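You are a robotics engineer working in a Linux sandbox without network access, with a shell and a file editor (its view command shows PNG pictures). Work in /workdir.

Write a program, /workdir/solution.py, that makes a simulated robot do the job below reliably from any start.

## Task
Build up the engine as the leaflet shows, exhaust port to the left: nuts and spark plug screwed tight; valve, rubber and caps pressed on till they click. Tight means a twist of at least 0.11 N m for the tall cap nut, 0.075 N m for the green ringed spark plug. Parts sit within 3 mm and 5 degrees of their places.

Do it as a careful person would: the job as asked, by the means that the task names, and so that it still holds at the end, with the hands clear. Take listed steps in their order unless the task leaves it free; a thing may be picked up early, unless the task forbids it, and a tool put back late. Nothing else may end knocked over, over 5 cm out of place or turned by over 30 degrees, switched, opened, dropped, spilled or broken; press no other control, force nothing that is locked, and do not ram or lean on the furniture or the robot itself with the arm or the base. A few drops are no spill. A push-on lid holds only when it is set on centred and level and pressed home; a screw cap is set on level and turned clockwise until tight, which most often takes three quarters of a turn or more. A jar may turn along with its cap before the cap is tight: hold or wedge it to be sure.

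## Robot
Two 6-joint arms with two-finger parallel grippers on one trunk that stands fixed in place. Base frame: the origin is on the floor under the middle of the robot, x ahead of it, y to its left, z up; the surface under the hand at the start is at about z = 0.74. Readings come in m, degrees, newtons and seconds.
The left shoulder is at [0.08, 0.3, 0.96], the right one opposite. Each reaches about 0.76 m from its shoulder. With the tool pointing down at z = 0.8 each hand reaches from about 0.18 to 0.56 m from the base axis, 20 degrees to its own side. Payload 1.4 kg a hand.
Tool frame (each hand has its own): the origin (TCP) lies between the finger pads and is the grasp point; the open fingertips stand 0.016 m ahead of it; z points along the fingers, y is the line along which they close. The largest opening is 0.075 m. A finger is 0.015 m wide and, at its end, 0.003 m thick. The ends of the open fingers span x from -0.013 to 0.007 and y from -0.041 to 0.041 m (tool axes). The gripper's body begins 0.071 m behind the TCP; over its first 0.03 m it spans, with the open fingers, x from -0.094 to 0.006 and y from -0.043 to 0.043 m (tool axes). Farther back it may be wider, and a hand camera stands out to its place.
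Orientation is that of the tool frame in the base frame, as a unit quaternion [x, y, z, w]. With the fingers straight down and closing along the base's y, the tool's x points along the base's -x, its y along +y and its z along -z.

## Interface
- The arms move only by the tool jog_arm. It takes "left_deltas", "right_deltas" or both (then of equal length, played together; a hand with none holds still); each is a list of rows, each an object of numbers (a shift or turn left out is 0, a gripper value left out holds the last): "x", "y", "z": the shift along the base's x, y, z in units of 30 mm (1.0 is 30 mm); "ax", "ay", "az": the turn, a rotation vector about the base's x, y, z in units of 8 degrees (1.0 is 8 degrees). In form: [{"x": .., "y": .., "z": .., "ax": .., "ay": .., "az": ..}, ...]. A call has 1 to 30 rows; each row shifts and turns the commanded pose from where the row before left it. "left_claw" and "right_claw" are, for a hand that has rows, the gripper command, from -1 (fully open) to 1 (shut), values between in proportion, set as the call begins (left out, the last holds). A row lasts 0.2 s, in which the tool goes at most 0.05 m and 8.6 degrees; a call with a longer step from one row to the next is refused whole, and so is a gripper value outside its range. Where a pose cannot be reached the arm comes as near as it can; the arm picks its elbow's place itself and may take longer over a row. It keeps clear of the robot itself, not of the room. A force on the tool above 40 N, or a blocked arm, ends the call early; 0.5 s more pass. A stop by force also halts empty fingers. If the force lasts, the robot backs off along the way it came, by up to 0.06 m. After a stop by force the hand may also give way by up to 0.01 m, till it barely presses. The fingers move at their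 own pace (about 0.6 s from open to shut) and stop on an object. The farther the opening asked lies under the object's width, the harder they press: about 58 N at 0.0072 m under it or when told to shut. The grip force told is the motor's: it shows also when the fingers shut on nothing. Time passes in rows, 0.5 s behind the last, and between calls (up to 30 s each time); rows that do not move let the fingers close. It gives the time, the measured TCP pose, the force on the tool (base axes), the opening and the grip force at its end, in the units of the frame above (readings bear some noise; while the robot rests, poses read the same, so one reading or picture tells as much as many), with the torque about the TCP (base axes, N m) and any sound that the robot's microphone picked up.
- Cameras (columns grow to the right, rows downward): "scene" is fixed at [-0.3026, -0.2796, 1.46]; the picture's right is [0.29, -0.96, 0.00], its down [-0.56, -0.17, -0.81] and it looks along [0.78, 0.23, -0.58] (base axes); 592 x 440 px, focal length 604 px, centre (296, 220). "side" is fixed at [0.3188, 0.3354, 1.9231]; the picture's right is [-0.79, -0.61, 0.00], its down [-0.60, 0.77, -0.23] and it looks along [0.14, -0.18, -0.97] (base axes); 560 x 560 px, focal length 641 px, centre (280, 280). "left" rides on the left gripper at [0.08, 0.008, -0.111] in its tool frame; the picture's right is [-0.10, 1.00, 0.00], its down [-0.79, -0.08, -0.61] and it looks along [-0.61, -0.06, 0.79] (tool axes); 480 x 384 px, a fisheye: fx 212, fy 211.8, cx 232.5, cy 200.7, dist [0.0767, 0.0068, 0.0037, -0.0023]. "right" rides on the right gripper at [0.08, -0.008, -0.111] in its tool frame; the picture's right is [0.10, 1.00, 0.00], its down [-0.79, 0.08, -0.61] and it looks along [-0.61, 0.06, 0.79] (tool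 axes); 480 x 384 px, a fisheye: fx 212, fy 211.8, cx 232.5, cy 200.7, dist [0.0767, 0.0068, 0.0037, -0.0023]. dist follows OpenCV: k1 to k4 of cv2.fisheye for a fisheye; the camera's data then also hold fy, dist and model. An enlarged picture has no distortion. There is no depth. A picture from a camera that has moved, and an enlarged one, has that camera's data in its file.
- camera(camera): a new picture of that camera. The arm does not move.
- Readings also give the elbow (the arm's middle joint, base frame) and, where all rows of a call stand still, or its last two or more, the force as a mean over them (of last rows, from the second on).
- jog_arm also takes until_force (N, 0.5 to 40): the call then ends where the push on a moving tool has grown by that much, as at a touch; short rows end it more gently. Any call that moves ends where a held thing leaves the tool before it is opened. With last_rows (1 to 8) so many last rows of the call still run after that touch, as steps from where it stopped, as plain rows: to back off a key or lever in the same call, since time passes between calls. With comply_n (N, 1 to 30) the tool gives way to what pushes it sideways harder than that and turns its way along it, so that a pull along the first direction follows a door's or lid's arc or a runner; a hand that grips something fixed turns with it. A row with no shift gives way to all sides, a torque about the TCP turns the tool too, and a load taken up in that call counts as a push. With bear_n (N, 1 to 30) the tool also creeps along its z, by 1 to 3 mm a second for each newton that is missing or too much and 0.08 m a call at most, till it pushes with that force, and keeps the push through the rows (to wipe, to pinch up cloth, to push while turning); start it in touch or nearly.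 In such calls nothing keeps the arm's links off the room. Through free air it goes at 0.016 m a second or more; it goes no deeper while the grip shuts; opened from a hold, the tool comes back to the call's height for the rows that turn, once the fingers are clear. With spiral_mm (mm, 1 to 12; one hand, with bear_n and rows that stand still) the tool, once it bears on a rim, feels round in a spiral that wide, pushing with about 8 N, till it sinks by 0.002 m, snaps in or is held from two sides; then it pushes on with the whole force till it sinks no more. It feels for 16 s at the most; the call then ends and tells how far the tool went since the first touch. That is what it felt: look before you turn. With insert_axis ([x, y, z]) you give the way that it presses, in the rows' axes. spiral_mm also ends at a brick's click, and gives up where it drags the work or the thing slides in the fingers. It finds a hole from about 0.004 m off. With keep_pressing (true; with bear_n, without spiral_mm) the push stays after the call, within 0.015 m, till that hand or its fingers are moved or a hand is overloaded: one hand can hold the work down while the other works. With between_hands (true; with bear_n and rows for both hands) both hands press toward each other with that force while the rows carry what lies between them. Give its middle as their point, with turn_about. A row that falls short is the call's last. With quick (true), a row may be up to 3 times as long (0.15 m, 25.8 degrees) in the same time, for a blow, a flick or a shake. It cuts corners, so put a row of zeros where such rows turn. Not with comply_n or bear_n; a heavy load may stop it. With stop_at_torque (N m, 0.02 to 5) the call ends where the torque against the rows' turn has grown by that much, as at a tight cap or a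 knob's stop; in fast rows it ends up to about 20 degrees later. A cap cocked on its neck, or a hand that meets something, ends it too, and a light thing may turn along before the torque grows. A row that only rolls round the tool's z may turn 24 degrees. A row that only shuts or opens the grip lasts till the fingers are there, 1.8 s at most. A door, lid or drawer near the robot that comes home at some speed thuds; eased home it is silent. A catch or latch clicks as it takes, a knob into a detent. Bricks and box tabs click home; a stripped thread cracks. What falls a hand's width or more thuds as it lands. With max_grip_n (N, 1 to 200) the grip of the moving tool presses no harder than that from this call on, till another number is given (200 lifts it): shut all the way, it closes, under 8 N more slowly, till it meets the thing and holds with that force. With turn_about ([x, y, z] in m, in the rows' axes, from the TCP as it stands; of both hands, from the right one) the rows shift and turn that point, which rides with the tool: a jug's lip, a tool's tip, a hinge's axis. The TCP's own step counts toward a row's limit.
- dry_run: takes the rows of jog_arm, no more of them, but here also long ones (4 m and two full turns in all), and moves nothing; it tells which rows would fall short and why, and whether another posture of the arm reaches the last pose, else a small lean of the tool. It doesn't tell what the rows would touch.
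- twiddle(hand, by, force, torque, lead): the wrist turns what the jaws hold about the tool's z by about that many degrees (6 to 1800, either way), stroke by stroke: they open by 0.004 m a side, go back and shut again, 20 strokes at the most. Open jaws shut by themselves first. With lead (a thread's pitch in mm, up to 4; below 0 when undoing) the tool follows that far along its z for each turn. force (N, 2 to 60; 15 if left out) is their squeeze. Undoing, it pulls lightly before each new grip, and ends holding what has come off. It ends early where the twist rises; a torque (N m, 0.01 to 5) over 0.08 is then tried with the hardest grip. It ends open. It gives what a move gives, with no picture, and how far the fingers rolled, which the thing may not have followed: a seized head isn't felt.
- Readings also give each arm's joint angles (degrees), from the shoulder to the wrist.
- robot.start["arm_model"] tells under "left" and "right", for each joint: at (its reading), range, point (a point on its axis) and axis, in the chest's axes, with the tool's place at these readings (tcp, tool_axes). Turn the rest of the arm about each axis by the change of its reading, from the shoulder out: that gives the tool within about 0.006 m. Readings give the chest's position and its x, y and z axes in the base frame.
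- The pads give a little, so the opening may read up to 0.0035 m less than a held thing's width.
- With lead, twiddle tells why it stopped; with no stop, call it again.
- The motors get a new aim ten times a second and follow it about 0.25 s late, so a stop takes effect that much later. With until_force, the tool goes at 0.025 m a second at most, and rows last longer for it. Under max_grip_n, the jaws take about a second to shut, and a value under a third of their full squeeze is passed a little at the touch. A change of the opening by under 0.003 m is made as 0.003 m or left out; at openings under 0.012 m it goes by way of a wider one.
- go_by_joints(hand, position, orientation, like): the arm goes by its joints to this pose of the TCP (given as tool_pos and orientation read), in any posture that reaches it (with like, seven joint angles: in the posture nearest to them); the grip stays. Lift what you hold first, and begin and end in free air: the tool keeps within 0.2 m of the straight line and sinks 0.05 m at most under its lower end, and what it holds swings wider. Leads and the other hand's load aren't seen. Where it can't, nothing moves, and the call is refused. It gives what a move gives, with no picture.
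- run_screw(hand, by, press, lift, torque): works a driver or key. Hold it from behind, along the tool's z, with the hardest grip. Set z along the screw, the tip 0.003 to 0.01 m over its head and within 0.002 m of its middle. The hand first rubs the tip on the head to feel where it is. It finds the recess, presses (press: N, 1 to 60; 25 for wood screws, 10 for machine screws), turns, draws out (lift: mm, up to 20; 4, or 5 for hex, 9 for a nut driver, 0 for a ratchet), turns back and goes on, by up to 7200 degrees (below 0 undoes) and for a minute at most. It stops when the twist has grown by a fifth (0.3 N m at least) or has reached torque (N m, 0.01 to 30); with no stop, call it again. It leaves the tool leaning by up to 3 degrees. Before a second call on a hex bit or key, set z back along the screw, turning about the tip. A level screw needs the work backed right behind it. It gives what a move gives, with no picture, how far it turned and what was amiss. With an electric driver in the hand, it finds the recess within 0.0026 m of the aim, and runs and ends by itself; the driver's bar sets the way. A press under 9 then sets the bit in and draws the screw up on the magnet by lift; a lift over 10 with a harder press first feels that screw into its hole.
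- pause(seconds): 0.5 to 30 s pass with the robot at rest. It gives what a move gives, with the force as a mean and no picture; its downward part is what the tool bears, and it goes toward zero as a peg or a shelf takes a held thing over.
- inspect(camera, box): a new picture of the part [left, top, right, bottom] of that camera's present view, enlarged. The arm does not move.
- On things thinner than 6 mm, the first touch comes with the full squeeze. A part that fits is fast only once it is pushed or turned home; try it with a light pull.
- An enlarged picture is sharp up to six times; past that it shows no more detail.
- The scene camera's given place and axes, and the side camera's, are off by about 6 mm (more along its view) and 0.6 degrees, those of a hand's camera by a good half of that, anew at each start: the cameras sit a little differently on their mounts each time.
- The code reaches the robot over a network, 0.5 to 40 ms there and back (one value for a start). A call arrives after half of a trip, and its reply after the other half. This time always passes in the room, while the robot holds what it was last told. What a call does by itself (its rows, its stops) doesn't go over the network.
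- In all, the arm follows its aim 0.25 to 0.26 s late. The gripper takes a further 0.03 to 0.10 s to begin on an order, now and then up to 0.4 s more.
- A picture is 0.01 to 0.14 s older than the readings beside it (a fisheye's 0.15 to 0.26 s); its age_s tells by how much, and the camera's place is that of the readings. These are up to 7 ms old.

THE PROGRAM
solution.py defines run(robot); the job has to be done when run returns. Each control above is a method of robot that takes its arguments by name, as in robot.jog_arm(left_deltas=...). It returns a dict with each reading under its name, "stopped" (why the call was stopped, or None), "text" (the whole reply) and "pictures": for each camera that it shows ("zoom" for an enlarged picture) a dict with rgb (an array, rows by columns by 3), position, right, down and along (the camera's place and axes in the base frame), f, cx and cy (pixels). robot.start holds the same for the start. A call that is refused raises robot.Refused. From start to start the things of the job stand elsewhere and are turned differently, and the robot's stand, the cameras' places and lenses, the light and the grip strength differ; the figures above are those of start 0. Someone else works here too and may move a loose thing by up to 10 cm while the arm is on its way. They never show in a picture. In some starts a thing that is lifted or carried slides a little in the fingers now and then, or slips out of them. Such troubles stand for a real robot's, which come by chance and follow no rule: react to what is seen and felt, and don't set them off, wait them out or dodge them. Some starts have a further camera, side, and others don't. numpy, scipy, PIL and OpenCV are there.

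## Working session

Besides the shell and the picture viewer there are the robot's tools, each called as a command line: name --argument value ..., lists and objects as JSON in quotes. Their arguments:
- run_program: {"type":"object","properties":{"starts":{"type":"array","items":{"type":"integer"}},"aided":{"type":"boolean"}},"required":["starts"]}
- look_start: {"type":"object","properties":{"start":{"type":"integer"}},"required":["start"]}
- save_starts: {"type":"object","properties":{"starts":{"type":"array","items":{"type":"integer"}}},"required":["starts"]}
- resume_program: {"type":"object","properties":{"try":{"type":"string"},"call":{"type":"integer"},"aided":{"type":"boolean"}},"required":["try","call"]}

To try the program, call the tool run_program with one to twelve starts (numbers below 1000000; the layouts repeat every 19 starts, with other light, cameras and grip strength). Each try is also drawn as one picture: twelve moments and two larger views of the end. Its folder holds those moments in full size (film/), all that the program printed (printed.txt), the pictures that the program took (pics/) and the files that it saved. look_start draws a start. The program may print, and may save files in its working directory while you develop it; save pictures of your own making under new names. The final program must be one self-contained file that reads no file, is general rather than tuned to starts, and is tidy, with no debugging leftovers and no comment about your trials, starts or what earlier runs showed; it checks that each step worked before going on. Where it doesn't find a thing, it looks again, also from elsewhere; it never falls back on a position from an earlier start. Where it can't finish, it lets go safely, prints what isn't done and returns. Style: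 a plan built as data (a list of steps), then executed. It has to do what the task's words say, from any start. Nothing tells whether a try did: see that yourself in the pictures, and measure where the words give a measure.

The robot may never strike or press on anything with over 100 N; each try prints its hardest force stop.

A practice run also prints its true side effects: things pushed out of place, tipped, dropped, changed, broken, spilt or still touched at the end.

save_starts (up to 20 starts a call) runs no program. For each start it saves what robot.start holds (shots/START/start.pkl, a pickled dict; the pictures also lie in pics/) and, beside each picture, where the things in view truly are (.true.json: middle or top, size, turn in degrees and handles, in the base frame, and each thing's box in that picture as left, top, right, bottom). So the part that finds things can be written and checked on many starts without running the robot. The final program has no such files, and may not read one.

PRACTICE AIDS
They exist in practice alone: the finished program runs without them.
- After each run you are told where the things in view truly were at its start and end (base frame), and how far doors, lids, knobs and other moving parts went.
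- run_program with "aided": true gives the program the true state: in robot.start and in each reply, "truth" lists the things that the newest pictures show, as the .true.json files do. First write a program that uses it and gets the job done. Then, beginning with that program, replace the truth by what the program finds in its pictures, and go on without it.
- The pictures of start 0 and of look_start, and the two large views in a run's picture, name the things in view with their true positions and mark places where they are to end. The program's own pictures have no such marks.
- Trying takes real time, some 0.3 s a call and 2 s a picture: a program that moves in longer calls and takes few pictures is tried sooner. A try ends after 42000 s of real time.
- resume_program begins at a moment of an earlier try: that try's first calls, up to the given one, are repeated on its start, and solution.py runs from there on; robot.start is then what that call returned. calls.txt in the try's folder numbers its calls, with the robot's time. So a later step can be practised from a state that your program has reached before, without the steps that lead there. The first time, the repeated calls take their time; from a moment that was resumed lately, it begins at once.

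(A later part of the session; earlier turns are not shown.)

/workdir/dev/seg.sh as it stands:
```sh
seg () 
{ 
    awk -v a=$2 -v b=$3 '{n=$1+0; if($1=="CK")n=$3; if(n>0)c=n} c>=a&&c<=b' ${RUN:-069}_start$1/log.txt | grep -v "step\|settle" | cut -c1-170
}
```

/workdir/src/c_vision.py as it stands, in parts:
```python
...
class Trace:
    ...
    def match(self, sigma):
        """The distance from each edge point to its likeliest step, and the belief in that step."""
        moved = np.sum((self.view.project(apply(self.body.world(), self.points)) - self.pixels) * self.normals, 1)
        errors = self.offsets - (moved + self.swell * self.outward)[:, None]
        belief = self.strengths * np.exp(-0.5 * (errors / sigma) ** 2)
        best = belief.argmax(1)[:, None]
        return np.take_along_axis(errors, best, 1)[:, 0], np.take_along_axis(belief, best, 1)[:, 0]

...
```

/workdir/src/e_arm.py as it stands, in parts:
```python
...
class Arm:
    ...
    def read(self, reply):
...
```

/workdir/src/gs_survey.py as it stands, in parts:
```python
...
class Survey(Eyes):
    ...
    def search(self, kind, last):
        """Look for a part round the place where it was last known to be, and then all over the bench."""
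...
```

View /tmp/a.png

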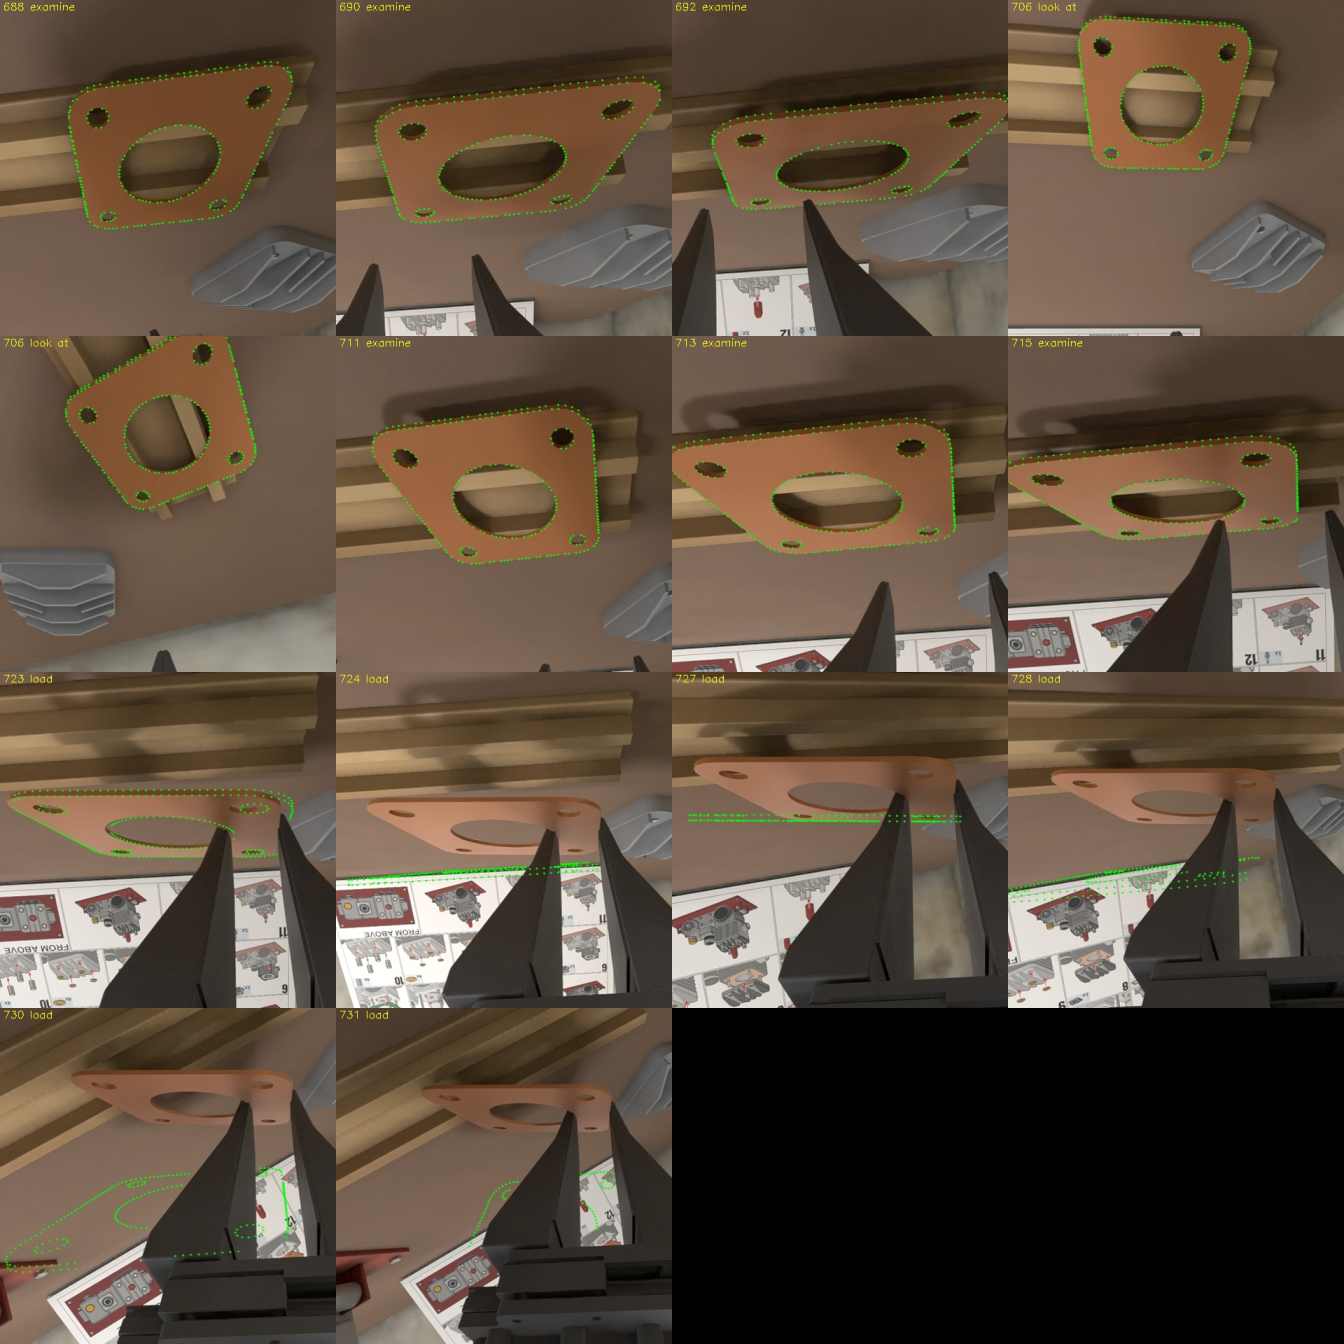

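```bash
cd /workdir/runs; cat > ../dev/t92.py <<'E'
import glob,re,sys
for f in sorted(glob.glob('/workdir/runs/0[67]*_start*/log.txt')):
    if not re.search(r'/(069|07\d)_',f): continue
    L=open(f).read().split('\n');cur=None
    for l in L:
        m=re.match(r"(\d+) plan (head gasket|base gasket) (\S+) \[\('(\w+)', 'hold (\d+) lean (-?\d+)'",l)
        if re.match(r"\d+ plan ",l) or l.startswith('CK'):
            if cur and sys.argv[1] in cur: print(cur)
            cur=None
        if m: cur=f"{f.split('/')[-2]} {m[1]} {m[2]} {m[3]} {m[4]} h{m[5]} lean {m[6]}:"
        elif cur:
            m=re.match(r"\d+ grip (\S+) of (\S+) (\S+)",l)
            if m: cur+=f" g{float(m[1]):.1f}/{float(m[2]):.1f}"
            m=re.match(r"\d+ load \w+ gasket (\S+) \d+ \[(.*)\] opening (\S+)",l)
            if m and len(cur)<190: v=list(map(float,m[2].split()));cur+=f" | {m[1]} x{v[0]:.0f} z{v[2]:.0f} r{v[4]:.0f} o{float(m[3]):.1f}"
            if 'gasket:' in l: cur+=' !! '+l[-70:-45]
E
python3 ../dev/t92.py "head gasket"
```

```text
069_start20 662 head gasket 7.77 left h19 lean -0: g18.9/19.5 | 0.94 x2 z0 r0 o18.9 | 0.92 x0 z-0 r0 o18.9
069_start20 695 head gasket 3.21 right h4 lean -0: g18.9/19.5 | 0.93 x0 z-1 r-0 o18.9 | 0.98 x1 z1 r4 o18.6 | 0.98 x-0 z0 r-0 o18.6
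069_start21 651 head gasket 1.95 right h24 lean 30: g18.4/18.9 | 0.99 x-1 z0 r-0 o18.4 | 0.98 x-0 z0 r0 o18.4 | 0.97 x-0 z-0 r-0 o18.4
069_start22 756 head gasket 1.98 left h26 lean 42: g17.4/18.7 | 0.99 x0 z1 r0 o17.4 | 0.99 x-0 z0 r0 o17.4 | 0.99 x0 z0 r0 o17.4
069_start24 999 head gasket 3.51 left h27 lean 48: g17.5/18.7 | 1.00 x1 z1 r-1 o17.5 | 0.99 x0 z0 r-0 o17.5 | 0.99 x-0 z0 r-0 o17.5
069_start25 618 head gasket 2.29 left h12 lean 48: g18.1/18.7 | 0.99 x1 z1 r-0 o17.8 | 0.98 x0 z0 r-0 o17.8 | 0.98 x0 z0 r-0 o17.6
069_start28 725 head gasket 2.43 left h11 lean 42: g17.6/18.7 | 0.99 x2 z2 r-0 o17.2 | 1.00 x-0 z0 r-0 o17.2 | 0.99 x-0 z0 r-0 o17.2
069_start30 627 head gasket 1.95 left h25 lean 36: g18.4/18.8 | 0.94 x-1 z0 r-0 o18.4 | 0.99 x-0 z0 r0 o18.4 | 0.98 x-0 z0 r-0 o18.4
069_start34 681 head gasket 1.90 left h25 lean 36: g18.2/18.8 | 0.97 x-0 z0 r-0 o18.2 | 0.96 x0 z-0 r0 o18.2 | 0.97 x0 z0 r-0 o18.2
069_start36 1070 head gasket 1.95 left h25 lean 36: g18.2/18.8 | 0.98 x-0 z0 r-0 o18.2 | 0.99 x-0 z0 r0 o18.2 | 0.98 x0 z0 r-0 o18.2
069_start37 707 head gasket 1.90 left h8 lean 24: g17.9/19.0 | 0.99 x-1 z0 r0 o17.9 | 1.00 x-0 z0 r-0 o17.9 | 0.99 x0 z-0 r-0 o17.9
073_start38 637 head gasket 1.91 left h25 lean 36: g17.3/18.8 | 0.98 x-1 z1 r0 o17.3 | 0.99 x-0 z0 r0 o17.3 | 0.99 x0 z0 r0 o17.3
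073_start41 683 head gasket 1.97 left h26 lean 42: g17.4/18.7 !! e held thing left the too
073_start41 706 head gasket 2.73 left h11 lean 42: g18.1/18.7 | 0.72 x2 z1 r0 o17.4 | 0.82 x-7 z-12 r11 o17.4 | 0.48 x4 z7 r1 o17.4 | 0.62 x2 z-22 r-2 o17.4 | 0.21 x-10 z-5 r10 o17.4 | 0.31 x-33 z-7 r33 o17.4 !! e held thing left the too
073_start44 793 head gasket 1.87 left h27 lean 48: g17.5/18.7 | 0.99 x-1 z1 r-0 o17.1 | 1.00 x-0 z0 r-0 o17.1 | 1.00 x-0 z0 r-0 o17.1
073_start46 673 head gasket 2.42 right h27 lean 48: g18.5/18.7 | 0.47 x2 z-0 r0 o16.7 | 0.47 x3 z13 r-11 o16.7 | 0.40 x2 z5 r6 o16.7 | 0.45 x9 z9 r0 o16.7
073_start46 705 head gasket 13.85 right h37 lean 30: g17.2/18.0 | 0.97 x0 z-0 r-0 o17.2 | 0.99 x0 z0 r0 o17.2 | 0.99 x0 z-0 r-0 o17.2
073_start50 642 head gasket 1.67 left h22 lean 18: g18.1/19.0 | 0.98 x0 z-0 r0 o18.1 | 0.98 x0 z1 r-2 o17.9 | 0.97 x-0 z0 r0 o17.9
073_start54 1159 head gasket 9.44 left h17 lean -12: g19.5/19.9 | 0.99 x-0 z-0 r0 o19.5 | 0.98 x0 z0 r0 o19.5
073_start54 1189 head gasket 3.58 right h6 lean 12: g18.3/19.1 | 0.94 x0 z-0 r0 o18.3 | 0.96 x-0 z0 r0 o18.3 | 0.95 x-0 z0 r-0 o18.3
073_start58 646 head gasket 10.02 left h2 lean -12: g19.8/19.9 | 0.98 x2 z1 r0 o19.8 | 0.97 x0 z-0 r0 o19.8
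073_start58 676 head gasket 4.24 right h5 lean 6: g18.6/19.3 | 0.91 x-1 z-0 r-0 o18.6 | 0.92 x1 z3 r4 o18.0 | 0.92 x-0 z0 r0 o18.0 | 0.92 x-0 z0 r-0 o18.0
073_start62 604 head gasket 2.62 left h27 lean 48: g17.8/18.7 | 0.98 x2 z1 r0 o17.3 | 1.00 x-0 z0 r-0 o17.3 | 0.99 x-0 z0 r-0 o17.3
073_start71 600 head gasket 2.20 left h12 lean 48: g17.8/18.7 | 0.80 x-4 z-6 r9 o17.2 | 0.64 x-6 z-2 r-1 o17.2 | 0.77 x7 z7 r-10 o17.2 | 0.97 x-0 z-0 r0 o17.2
073_start71 634 head gasket 4.87 right h12 lean 48: g18.1/18.7 | 0.59 x2 z5 r1 o17.2 | 0.63 x3 z3 r1 o17.2 | 0.72 x2 z-4 r1 o17.2 | 0.83 x3 z6 r9 o17.2 !! head gaske
073_start71 735 head gasket 2.18 left h27 lean 48: g17.6/18.7 | 0.54 x-4 z-3 r12 o17.2 | 0.68 x20 z-11 r13 o17.2 | 0.75 x-3 z5 r-0 o17.2 | 0.74 x-2 z3 r0 o17.2 | 0.73 x-2 z3 r-0 o17.2 | 0.73 x1 z-2 r0 o17.2 !! head gasket: the
073_start72 666 head gasket 1.87 left h10 lean 36: g17.8/18.8 | 0.63 x3 z4 r-1 o16.8 | 0.65 x3 z4 r-1 o16.8 | 0.98 x-1 z-1 r1 o16.8 | 0.99 x-0 z0 r-0 o16.8
073_start74 1076 head gasket 1.93 left h25 lean 36: g18.1/18.8 | 0.38 x3 z6 r-0 o16.6 | 0.43 x12 z5 r-25 o16.6 | 0.30 x3 z0 r-6 o16.6 | 0.54 x4 z6 r-1 o16.6
073_start74 1112 head gasket 14.02 left h38 lean 36: g17.0/18.0 | 0.99 x-0 z0 r-0 o17.0 | 1.00 x2 z2 r0 o17.0 | 0.99 x-0 z0 r0 o17.0 | 0.99 x-0 z0 r0 o17.0 !! e held thing left the too
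```

```bash
cd /workdir; ls bak; for d in $(ls -d bak/src_ctx1*); do echo $d; grep -A16 "^def wall_pinch" $d/g_parts.py | md5sum; done; cd runs;  . ../dev/seg.sh; for a in "46 673 700" "72 666 690" "74 1076 1100" "71 600 625"; do echo == $a; RUN=073 seg $a | cut -c1-130 | grep -v "level\|lock"|head -14; done; cd ../dev; python3 - <<'E'
import glob,cv2,numpy as np
ims=[]
for s,ns in (('46',range(680,692)),('72',range(672,686)),('74',range(1082,1095)),('71',range(606,622))):
    fs=[f for n in ns for f in sorted(glob.glob(f'/workdir/runs/073_start{s}/v{n:04d}_*.jpg'))]
    fs=fs[:5];fs+=[fs[-1]]*(5-len(fs))
    ims.append(np.hstack([cv2.resize(cv2.imread(f),(330,330)) for f in fs]))
cv2.imwrite('/tmp/a.png',np.vstack(ims))
E
```

```text
src_0345
src_0600
src_0700
src_ctx10
src_ctx11a
src_ctx5
src_ctx6
src_ctx7
src_ctx8
src_ctx9
bak/src_ctx10
edd5fd6cf0708ef12c05a7adf604105c  -
bak/src_ctx11a
276f494f401c4e096903e08cdecfe3fd  -
== 46 673 700
673 look at head gasket [(array([ 0.42, -0.01,  0.14, -0.02, -0.05,  0.2 ]), 1.12)]
673 plan head gasket 2.42 [('right', 'hold 27 lean 48', 'skew 0', 33, [0.0, 0.0, 0.16], 1.0)]
679 examine head gasket 0.98 [ 0.34  0.36  3.23  0.26  0.68 -0.17]
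681 examine head gasket 0.99 [ 0.03 -0.02  0.27 -0.14 -0.24 -0.05]
684 grip 18.50 of 18.71 16.00 [-0.75 -1.57 -1.38  0.04  1.43 -0.01]
686 load head gasket 0.47 231 [ 1.53  0.74 -0.18  0.86  0.27  0.67] opening 16.70
687 load head gasket 0.47 307 [  3.28  -6.44  12.55  -0.28 -11.33   0.53] opening 16.70
690 load head gasket 0.40 230 [ 2.37 -2.05  5.24  0.67  6.15 -1.67] opening 16.70
691 load head gasket 0.45 265 [ 9.48 -0.72  8.6  -1.45  0.44 -0.62] opening 16.70
694 put down False [ 2.42  7.64  9.58  1.71 -0.77  0.43]
== 72 666 690
666 look at head gasket [(array([-0.17,  0.77,  0.17,  0.05, -0.06,  0.14]), 1.09)]
666 plan head gasket 1.87 [('left', 'hold 10 lean 36', 'skew 0', 33, [0.0, 0.0, 0.16], 1.0)]
671 examine head gasket 0.99 [-0.16  1.88  0.76 -0.05  0.01 -0.19]
673 examine head gasket 0.99 [ 0.43 -0.06  0.92  0.02 -0.04  0.16]
675 examine head gasket 0.99 [ 0.18 -0.2   0.24 -0.01 -0.1   0.01]
683 grip 17.80 of 18.77 17.10 [ 0.87  0.2  -0.83 -1.77 -0.72 -0.96]
685 load head gasket 0.63 279 [ 3.22  0.2   3.78 -2.57 -0.72  0.9 ] opening 16.80
686 load head gasket 0.65 278 [ 3.2   0.19  4.23 -2.66 -0.85  0.43] opening 16.80
689 load head gasket 0.98 275 [-0.99 -0.62 -0.65 -1.16  0.88  3.12] opening 16.80
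== 74 1076 1100
1076 look at head gasket [(array([ 0.02,  0.13,  0.09,  0.07, -0.02,  0.08]), 1.11)]
1076 plan head gasket 1.93 [('left', 'hold 25 lean 36', 'skew 0', 33, [0.0, -0.0, 0.16], 1.0)]
1081 examine head gasket 0.99 [ 0.93 -0.07  1.67  0.04 -0.05 -0.04]
1083 examine head gasket 0.99 [ 0.12 -0.11  0.37 -0.02 -0.04 -0.03]
1085 examine head gasket 0.99 [ 0.03 -0.09 -0.02  0.01 -0.08  0.02]
1092 grip 18.10 of 18.77 16.80 [ 0.73 -0.29 -0.79  0.01 -0.15  0.01]
1094 load head gasket 0.38 278 [ 2.99 -4.52  5.7   1.63 -0.2  -1.53] opening 16.60
1095 load head gasket 0.43 298 [ 11.76  -1.94   5.49   0.57 -24.9    0.19] opening 16.60
1098 load head gasket 0.30 277 [ 2.6   0.53  0.23  0.23 -5.91 -1.92] opening 16.60
1099 load head gasket 0.54 283 [ 3.94 -0.81  5.95  5.79 -0.57 -3.03] opening 16.60
== 71 600 625
600 look at head gasket [(array([-1.5 ,  1.03,  0.79,  0.24, -0.1 ,  0.11]), 1.13)]
600 plan head gasket 2.20 [('left', 'hold 12 lean 48', 'skew 0', 33, [0.0, 0.0, 0.16], 1.0)]
605 examine head gasket 1.00 [ 1.01 -0.45  2.31  0.08 -0.14 -0.  ]
607 examine head gasket 1.00 [-0.76 -0.85 -0.07 -0.29 -0.02 -0.23]
609 examine head gasket 0.98 [ 0.57  0.74 -1.1   0.36 -0.05  0.12]
613 grip 17.80 of 18.71 16.50 [-0.17 -0.09  0.04  1.24 -0.03 -0.1 ]
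615 load head gasket 0.80 220 [-4.27 -1.58 -6.15  0.51  9.06  0.5 ] opening 17.20
618 load head gasket 0.64 217 [-6.08  0.65 -1.82  0.72 -0.64 -3.26] opening 17.20
619 load head gasket 0.77 238 [ 6.54  2.35  7.24 -2.94 -9.6   0.04] opening 17.20
621 load head gasket 0.97 234 [-0.3  -0.7  -0.29  0.7   0.43  2.06] opening 17.20
624 put down False [ 2.18 -1.64  1.49  0.12 -0.86 -0.21]
```

View /tmp/a.png

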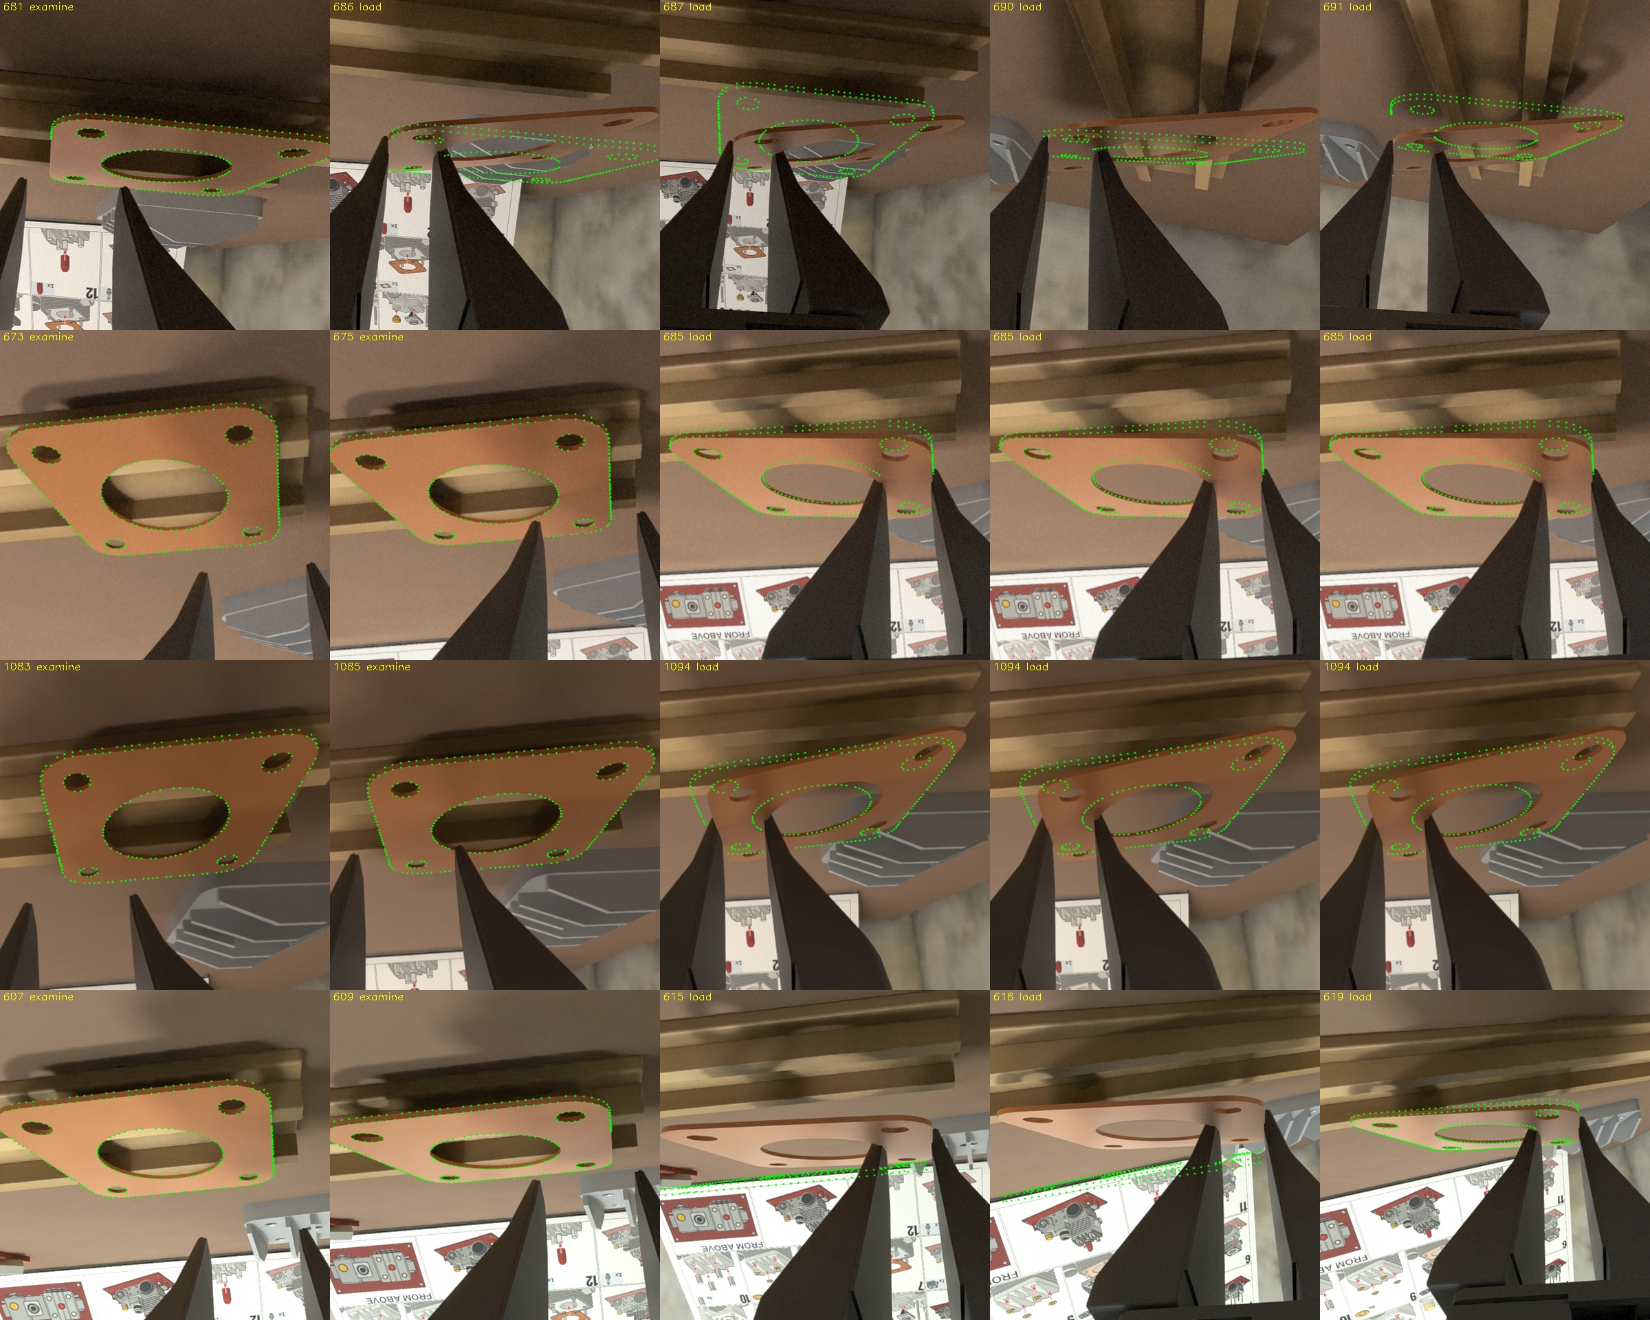

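```bash
cd /workdir; grep -A24 "^def wall_pinch" bak/src_ctx10/g_parts.py; diff <(sed -n '/^def wall_pinch/,/^def tipped/p' runs/069_start22/solution.py) <(sed -n '/^def wall_pinch/,/^def tipped/p' src/g_parts.py); cd dev; python3 t92.py "base gasket" | grep 073; cd ../runs; . ../dev/seg.sh; RUN=073 seg 74 1076 1093 | cut -c1-150; grep "^108[6-9]\|^109[0-3]" 073_start74/log.txt | grep settle | cut -c1-100
```

```text
def wall_pinch(bore, outside, top, depth, sides, leans):
    """Holds with one finger in a bore and one outside, their lowest corner so deep under the top (mm)."""
    holds = []
    blade = np.vstack([[(FINGER_EDGE, 0, -59), (FINGER_EDGE, 0, 16)], np.c_[FINGER[:, 1], 0 * FINGER[:, 1], FINGER[:, 0]]])
    for side, way, lean in itertools.product(sides, (1, -1), leans):
        out = compass(side * DEG)
        R = stance(heading(way * out) - math.pi / 2, lean * DEG)
        along, z = blade @ R.T @ np.cross(out, Z), blade @ R[2]
        low = z.argmin()
        rim = z[low] + depth
        ends = [np.interp(rim, z[part], along[part]) for part in (slice(low, None, -1), slice(low, None))]
        inner = math.sqrt(bore ** 2 - ((ends[0] - ends[1]) / 2) ** 2)
        position = out * (inner + outside) / 2 - np.cross(out, Z) * np.mean(ends) + Z * (top - rim)
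        holds.append((pose(position * MM, R), (outside - inner) * MM, abs(lean - 20) / 60))
    return holds


def gasket_pinch(bore, outside):
    """Holds on the wall of a gasket: deep ones for the rack, and shallow ones in case it lies on the bare bench."""
    shallow = wall_pinch(bore, outside, 0.75, 0, [0], range(-12, 40, 6))
    return wall_pinch(bore, outside, 0.75, 5.5, [0], STEEP) + [(T, width, 12 + cost) for T, width, cost in shallow]


def tipped(shape, tilt, spin=0.0):
    """The pose of a shape that is spun, then tipped over by so many degrees, and set down on the origin."""
1,2c1,5
< def wall_pinch(bore, outside, top, depth, sides, leans):
<     """Holds with one finger in a bore and one outside, their lowest corner so deep under the top (mm)."""
---
> def wall_pinch(bore, outside, top, depth, sides, leans, wedging=0.0):
>     """Holds with one finger in a bore and one outside, their lowest corner so deep under the top (mm).
> 
>     The finger is a blade whose middle slants by 21 degrees; the further that is from upright, the more the bore's
>     rim wedges it out."""
4d6
<     blade = np.vstack([[(FINGER_EDGE, 0, -59), (FINGER_EDGE, 0, 16)], np.c_[FINGER[:, 1], 0 * FINGER[:, 1], FINGER[:, 0]]])
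8,11c10
<         along, z = blade @ R.T @ np.cross(out, Z), blade @ R[2]
<         low = z.argmin()
<         rim = z[low] + depth
<         ends = [np.interp(rim, z[part], along[part]) for part in (slice(low, None, -1), slice(low, None))]
---
>         ends, lowest = blade_span(R, np.cross(out, Z), depth)
13,14c12,14
<         position = out * (inner + outside) / 2 - np.cross(out, Z) * np.mean(ends) + Z * (top - rim)
<         holds.append((pose(position * MM, R), (outside - inner) * MM, abs(lean - 20) / 60))
---
>         position = out * (inner + outside) / 2 - np.cross(out, Z) * np.mean(ends) + Z * (top - depth - lowest)
>         slant = abs(lean - 21)
>         holds.append((pose(position * MM, R), (outside - inner) * MM, slant / 60 + wedging * max(slant - 12, 0) ** 2))
073_start38 423 base gasket 1.63 left h25 lean 36: g15.4/17.0 | 0.98 x-1 z0 r-0 o15.4 | 0.98 x-0 z0 r0 o15.4 | 0.96 x-0 z0 r0 o15.4
073_start41 429 base gasket 1.77 left h25 lean 36: g15.9/17.0 | 0.97 x0 z-0 r-0 o15.8 | 0.94 x4 z5 r-2 o15.3 | 0.95 x-0 z0 r-0 o15.3 | 0.95 x-0 z0 r0 o15.3
073_start44 651 base gasket 1.67 left h27 lean 48: g15.6/17.0 | 0.91 x0 z1 r-0 o15.6 | 0.91 x-0 z0 r-0 o15.6 | 0.92 x-0 z0 r-0 o15.6
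073_start46 470 base gasket 1.02 right h23 lean 24: g15.6/17.2 | 1.00 x-1 z0 r-0 o15.6 | 0.99 x-0 z0 r0 o15.6 | 0.99 x-0 z0 r-0 o15.6
073_start50 455 base gasket 1.01 left h8 lean 24: g15.7/17.2 | 0.99 x1 z-1 r0 o15.7 | 0.99 x0 z-0 r0 o15.7 | 0.98 x0 z-0 r-0 o15.7
073_start54 942 base gasket 2.07 right h7 lean 18: g15.6/17.2 | 0.92 x0 z0 r-0 o15.6 | 0.85 x-0 z-0 r0 o15.6 | 0.85 x-0 z0 r0 o15.6
073_start58 462 base gasket 4.38 right h19 lean -0: g16.4/17.6 | 0.98 x1 z-0 r-0 o16.4 | 0.97 x0 z0 r0 o16.4 | 0.97 x0 z-0 r0 o16.4
073_start61 408 base gasket 1.95 left h27 lean 48: g16.2/17.0 | 0.87 x-0 z-0 r-0 o16.2 | 0.90 x0 z0 r0 o15.9 | 0.90 x0 z-0 r0 o15.9
073_start62 444 base gasket 2.08 left h27 lean 48: g15.8/17.0 | 0.93 x1 z-0 r-0 o15.8 | 0.92 x0 z0 r-0 o15.8 | 0.91 x0 z0 r-0 o15.8
073_start71 432 base gasket 2.00 left h27 lean 48: g15.3/17.0 | 0.93 x1 z1 r0 o15.3 | 0.94 x-0 z0 r0 o15.3
073_start71 462 base gasket 1.95 left h27 lean 48: g15.5/17.0 | 0.93 x-0 z0 r0 o15.5 | 0.93 x-0 z0 r0 o15.5 | 0.91 x-0 z0 r-0 o15.5
073_start72 475 base gasket 1.56 left h25 lean 36: g15.8/17.0 | 0.98 x-1 z-0 r-0 o15.8 | 0.98 x0 z0 r0 o15.8 | 0.98 x-0 z0 r0 o15.8
073_start74 853 base gasket 1.59 left h25 lean 36: g15.9/17.0 | 0.97 x-1 z1 r0 o15.9 | 0.98 x-0 z0 r0 o15.9 | 0.96 x-0 z0 r-0 o15.9
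1076 look at head gasket [(array([ 0.02,  0.13,  0.09,  0.07, -0.02,  0.08]), 1.11)]
1076 plan head gasket 1.93 [('left', 'hold 25 lean 36', 'skew 0', 33, [0.0, -0.0, 0.16], 1.0)]
1080 level [ 0.8  -0.07  1.42 -0.01  0.25  0.1 ]
1081 examine head gasket 0.99 [ 0.93 -0.07  1.67  0.04 -0.05 -0.04]
1083 examine head gasket 0.99 [ 0.12 -0.11  0.37 -0.02 -0.04 -0.03]
1085 examine head gasket 0.99 [ 0.03 -0.09 -0.02  0.01 -0.08  0.02]
1092 grip 18.10 of 18.77 16.80 [ 0.73 -0.29 -0.79  0.01 -0.15  0.01]
1086 settle [-1.37  0.32 -4.35 -0.05  0.08  0.08]
1087 settle [ 0.96  0.08  2.98 -0.07 -0.1   0.13]
1088 settle [ 0.09 -0.06  2.72 -0.07 -0.02  0.12]
1089 settle [ 0.35  0.2   2.72 -0.02 -0.06  0.02]
1090 settle [-1.56  0.46 -2.98 -0.02  0.14  0.03]
1091 settle [-0.52  0.26  0.42 -0.02  0.03  0.02]
```

```bash
cd /workdir; diff <(sed -n '/^class Hands/,/^class Fitter/p' runs/069_start22/solution.py) <(sed -n '/^class Hands/,/^class Fitter/p' runs/073_start41/solution.py) | cut -c1-150 | head -70; diff <(sed -n '/^class Arm/,/^class Eyes/p' runs/069_start22/solution.py) <(sed -n '/^class Arm/,/^class Eyes/p' runs/073_start41/solution.py) | cut -c1-150 | head -40; cat > dev/t93.py <<'E'
import glob,re,sys
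for f in sorted(glob.glob('/workdir/runs/0[67]*_start*/log.txt')):
    if not re.search(r'/(069|073)_',f): continue
    out=[]
    for l in open(f):
        m=re.match(r"(\d+) load (.*) (\d\.\d\d) \d+ \[(.*)\] opening (\S+)",l)
        if m:
            v=list(map(float,m[4].split()))
            if float(m[3])>.8 and (sum(x*x for x in v[:3])**.5>4.5): out.append(f"{m[2][:6]}@{m[1]}")
        if 'held thing left' in l: out.append('LEFT:'+l.split(':')[0])
    print(f.split('/')[-2],' '.join(out))
E
python3 dev/t93.py
```

```text
36a37,38
>         if part.kind.weight and best[0] < 0.72:
>             return hunt(view, part, self.covers(arm), tips, axes, best[0]) > 0.6
75c77
<         arm.settle(tool(-0.5 * MM * thin))
---
>         arm.settle(tool(-0.5 * MM * thin), tries=9)
150c152
<             if norm(between(hold, part.spun_to(hold)) * np.repeat([1, 0.04], 3)) < 4 * MM:
---
>             if norm(between(hold, part.spun_to(hold)) * SPAN) < 4 * MM:
157a160
>         part.T = part.rested(self.room)
159,160c162,163
<     def recover(self):
<         """Bring both hands into the open, and empty."""
---
>     def recover(self, keep=None):
>         """Bring both hands into the open, and empty but for a part that may be kept."""
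171c174
<             if arm.load is not None:
---
>             if arm.load not in (None, keep):
104c104
<         least = min(self.room.trunk.shape.gap(outer[:, :3], outer[:, 3]) - 0.008,
---
>         least = min(self.room.trunk.shape.gap(outer[:, :3], outer[:, 3]) - 0.006,
276c276,277
<         self.play([tug, tug, hold])
---
>         if self.play([tug, tug, hold]):
>             self.anchor()
069_start20 
069_start21 LEFT:plug cap
069_start22 LEFT:barrel
069_start23 
069_start24 barrel@852 barrel@881 LEFT:washer LEFT:nut
069_start25 
069_start28 
069_start30 LEFT:head LEFT:washer
069_start33 
069_start34 barrel@559 LEFT:plug plug@2174
069_start36 LEFT:plug
069_start37 
073_start38 LEFT:barrel
073_start41 base g@450 barrel@528 barrel@574 LEFT:head gasket head g@724 LEFT:head gasket LEFT:nut LEFT:plug plug@2439 plug@2443 plug@2458
073_start44 
073_start46 
073_start50 LEFT:barrel LEFT:nut LEFT:nut
073_start54 
073_start58 LEFT:plug
073_start61 
073_start62 LEFT:nut LEFT:nut LEFT:nut
073_start71 head g@661 head g@663 head g@721 head g@786 head g@798 head g@807 head g@814
073_start72 
073_start74 LEFT:head gasket
```

```bash
cd /workdir; sed -n '/^def move_frame/,$p' src/c_vision.py; sed -n '1,/^class Finder/p' src/gr_finder.py
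```

```text
def move_frame(frame, motion):
    """Move a frame by a motion given in base axes."""
    frame.T = frame.T @ inv(frame.world()) @ motion @ frame.world()




# ---------------------------------------------------------------- telling things by their colour and outline

# Redness, yellowness and brightness, each less that of the bench.
HUES = [("bench", 0, 0, -0.15), ("grey", -0.2, -0.15, 0), ("grey", -0.05, 0, -1.5), ("wood", 0.03, 0.21, 0.1),
        ("wood", -0.02, 0.09, 0.65), ("yellow", 0.03, 0.5, 0), ("copper", 0.29, 0.33, 0), ("copper", 0.15, 0.15, 0.7),
        ("green", -0.6, 0.1, 0), ("red", 0.35, -0.08, -0.1), ("scarlet", 0.85, 0.1, -0.1)]
HUE_SCALE = np.array([9, 9, 1.3], np.float32)


def fill(canvas, pixels):
    outline = cv2.convexHull(np.round(np.clip(pixels, -2e4, 2e4) * 8).astype(np.int32))
    cv2.fillConvexPoly(canvas, outline, 1, shift=3)


def bench_tint(views, cells):
    """The commonest colour that these views show at points of the bench."""
    samples = []
    for view in views:
        shown = cells[view.inside(view.project(cells))]
        columns, rows = view.project(shown[unhidden(view.eye(), shown, view.covers)]).astype(int).T
        samples.append(tint(view.soft[rows, columns]))
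    samples = np.vstack(samples)
    samples = samples[thinned(len(samples), 1500)]
    alike = np.linalg.norm(samples[:, None, :2] - samples[:, :2], axis=2) < 0.06
    warm = samples[:, :2].sum(1) > np.quantile(samples[:, :2].sum(1), 0.1) + 0.15
    return np.median(samples[alike[np.argmax(alike.sum(1) * (0.3 + warm))]], axis=0)


def hue_shares(rgb, bench):
    """For each named colour: how surely, out of 255, each pixel has it."""
    colour, named = tint(rgb) - np.float32(bench), collections.defaultdict(float)
    apart = np.array([np.sum(((colour - np.float32(hue[1:])) * HUE_SCALE) ** 2, -1) for hue in HUES])
    shares = np.exp(apart.min(0) - apart)
    for hue, share in zip(HUES, shares / shares.sum(0)):
        named[hue[0]] += share
    return {name: np.uint8(255 * share + 0.5) for name, share in named.items()}


class Chart:
    """A view at half size, sorted by colour, with masks for what is accounted for."""

    def __init__(self, view, room):
        self.view = view
        self.shares = hue_shares(cv2.resize(view.soft, None, fx=0.5, fy=0.5, interpolation=cv2.INTER_AREA), view.arm.bench)
        self.masks = collections.defaultdict(self.blank)
        self.paint(self.masks["bench"], apply(room.engine.T, level(list(itertools.product(*zip(*BENCH))), 0)))
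        for *centre, radius in view.limbs:
            self.paint(self.masks["blind"], centre + radius * 1.3 * np.vstack([np.eye(3), -np.eye(3)]))
        for body in view.covers + [room.trunk] + room.bodies:
            self.add(body)

    def blank(self):
        return np.zeros(self.shares["bench"].shape, np.uint8)

    def pixels(self, points):
        return (self.view.project(points) - 0.5) / 2

    def paint(self, canvas, points):
        """Fill the outline of the convex solid with these corners, as far as it is ahead of the camera."""
        camera = self.view.frame.world()
        depth = (points - camera[:3, 3]) @ camera[:3, 2] - 0.01
        near, far = points[depth <= 0], points[depth > 0]
        share = depth[depth > 0, None] / (depth[depth > 0, None] - depth[depth <= 0])
        if len(far):
            cuts = far[:, None] + share[..., None] * (near - far[:, None])
            fill(canvas, self.pixels(np.vstack([far, cuts.reshape(-1, 3)])))

    def add(self, body):
        T = body.world()
        for corners, colour in zip(body.shape.hulls, body.shape.colours):
            self.paint(self.masks[colour if colour in ("wood", "red") else "blind"], apply(T, corners))

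    def evidence(self, hues):
        """Up to 0.5 where a thing of these colours shows, down to -0.5 where it does not."""
        wide, narrow = ({name: change(self.masks[name], np.ones((5, 5), np.uint8)) for name in ("wood", "red", "blind")}
                        for change in (cv2.dilate, cv2.erode))
        share = sum(self.shares[hue] / 255 * (1 - wide.get(hue, 0)) for hue in hues)
        if hues is GREY:
            share = share + self.shares["bench"] / 510 * (narrow["wood"] | narrow["red"])
        return np.where(wide["blind"] | (1 - self.masks["bench"]), -0.04, share - 0.5).astype(np.float32)

    def shows(self, points):
        """The share of the points that are in plain sight."""
        inside = self.view.inside(self.view.project(points))
        columns, rows = np.round(self.pixels(points[inside])).astype(int).T
        return np.sum(self.masks["blind"][rows, columns] == 0) / len(points)


class Finder:
```

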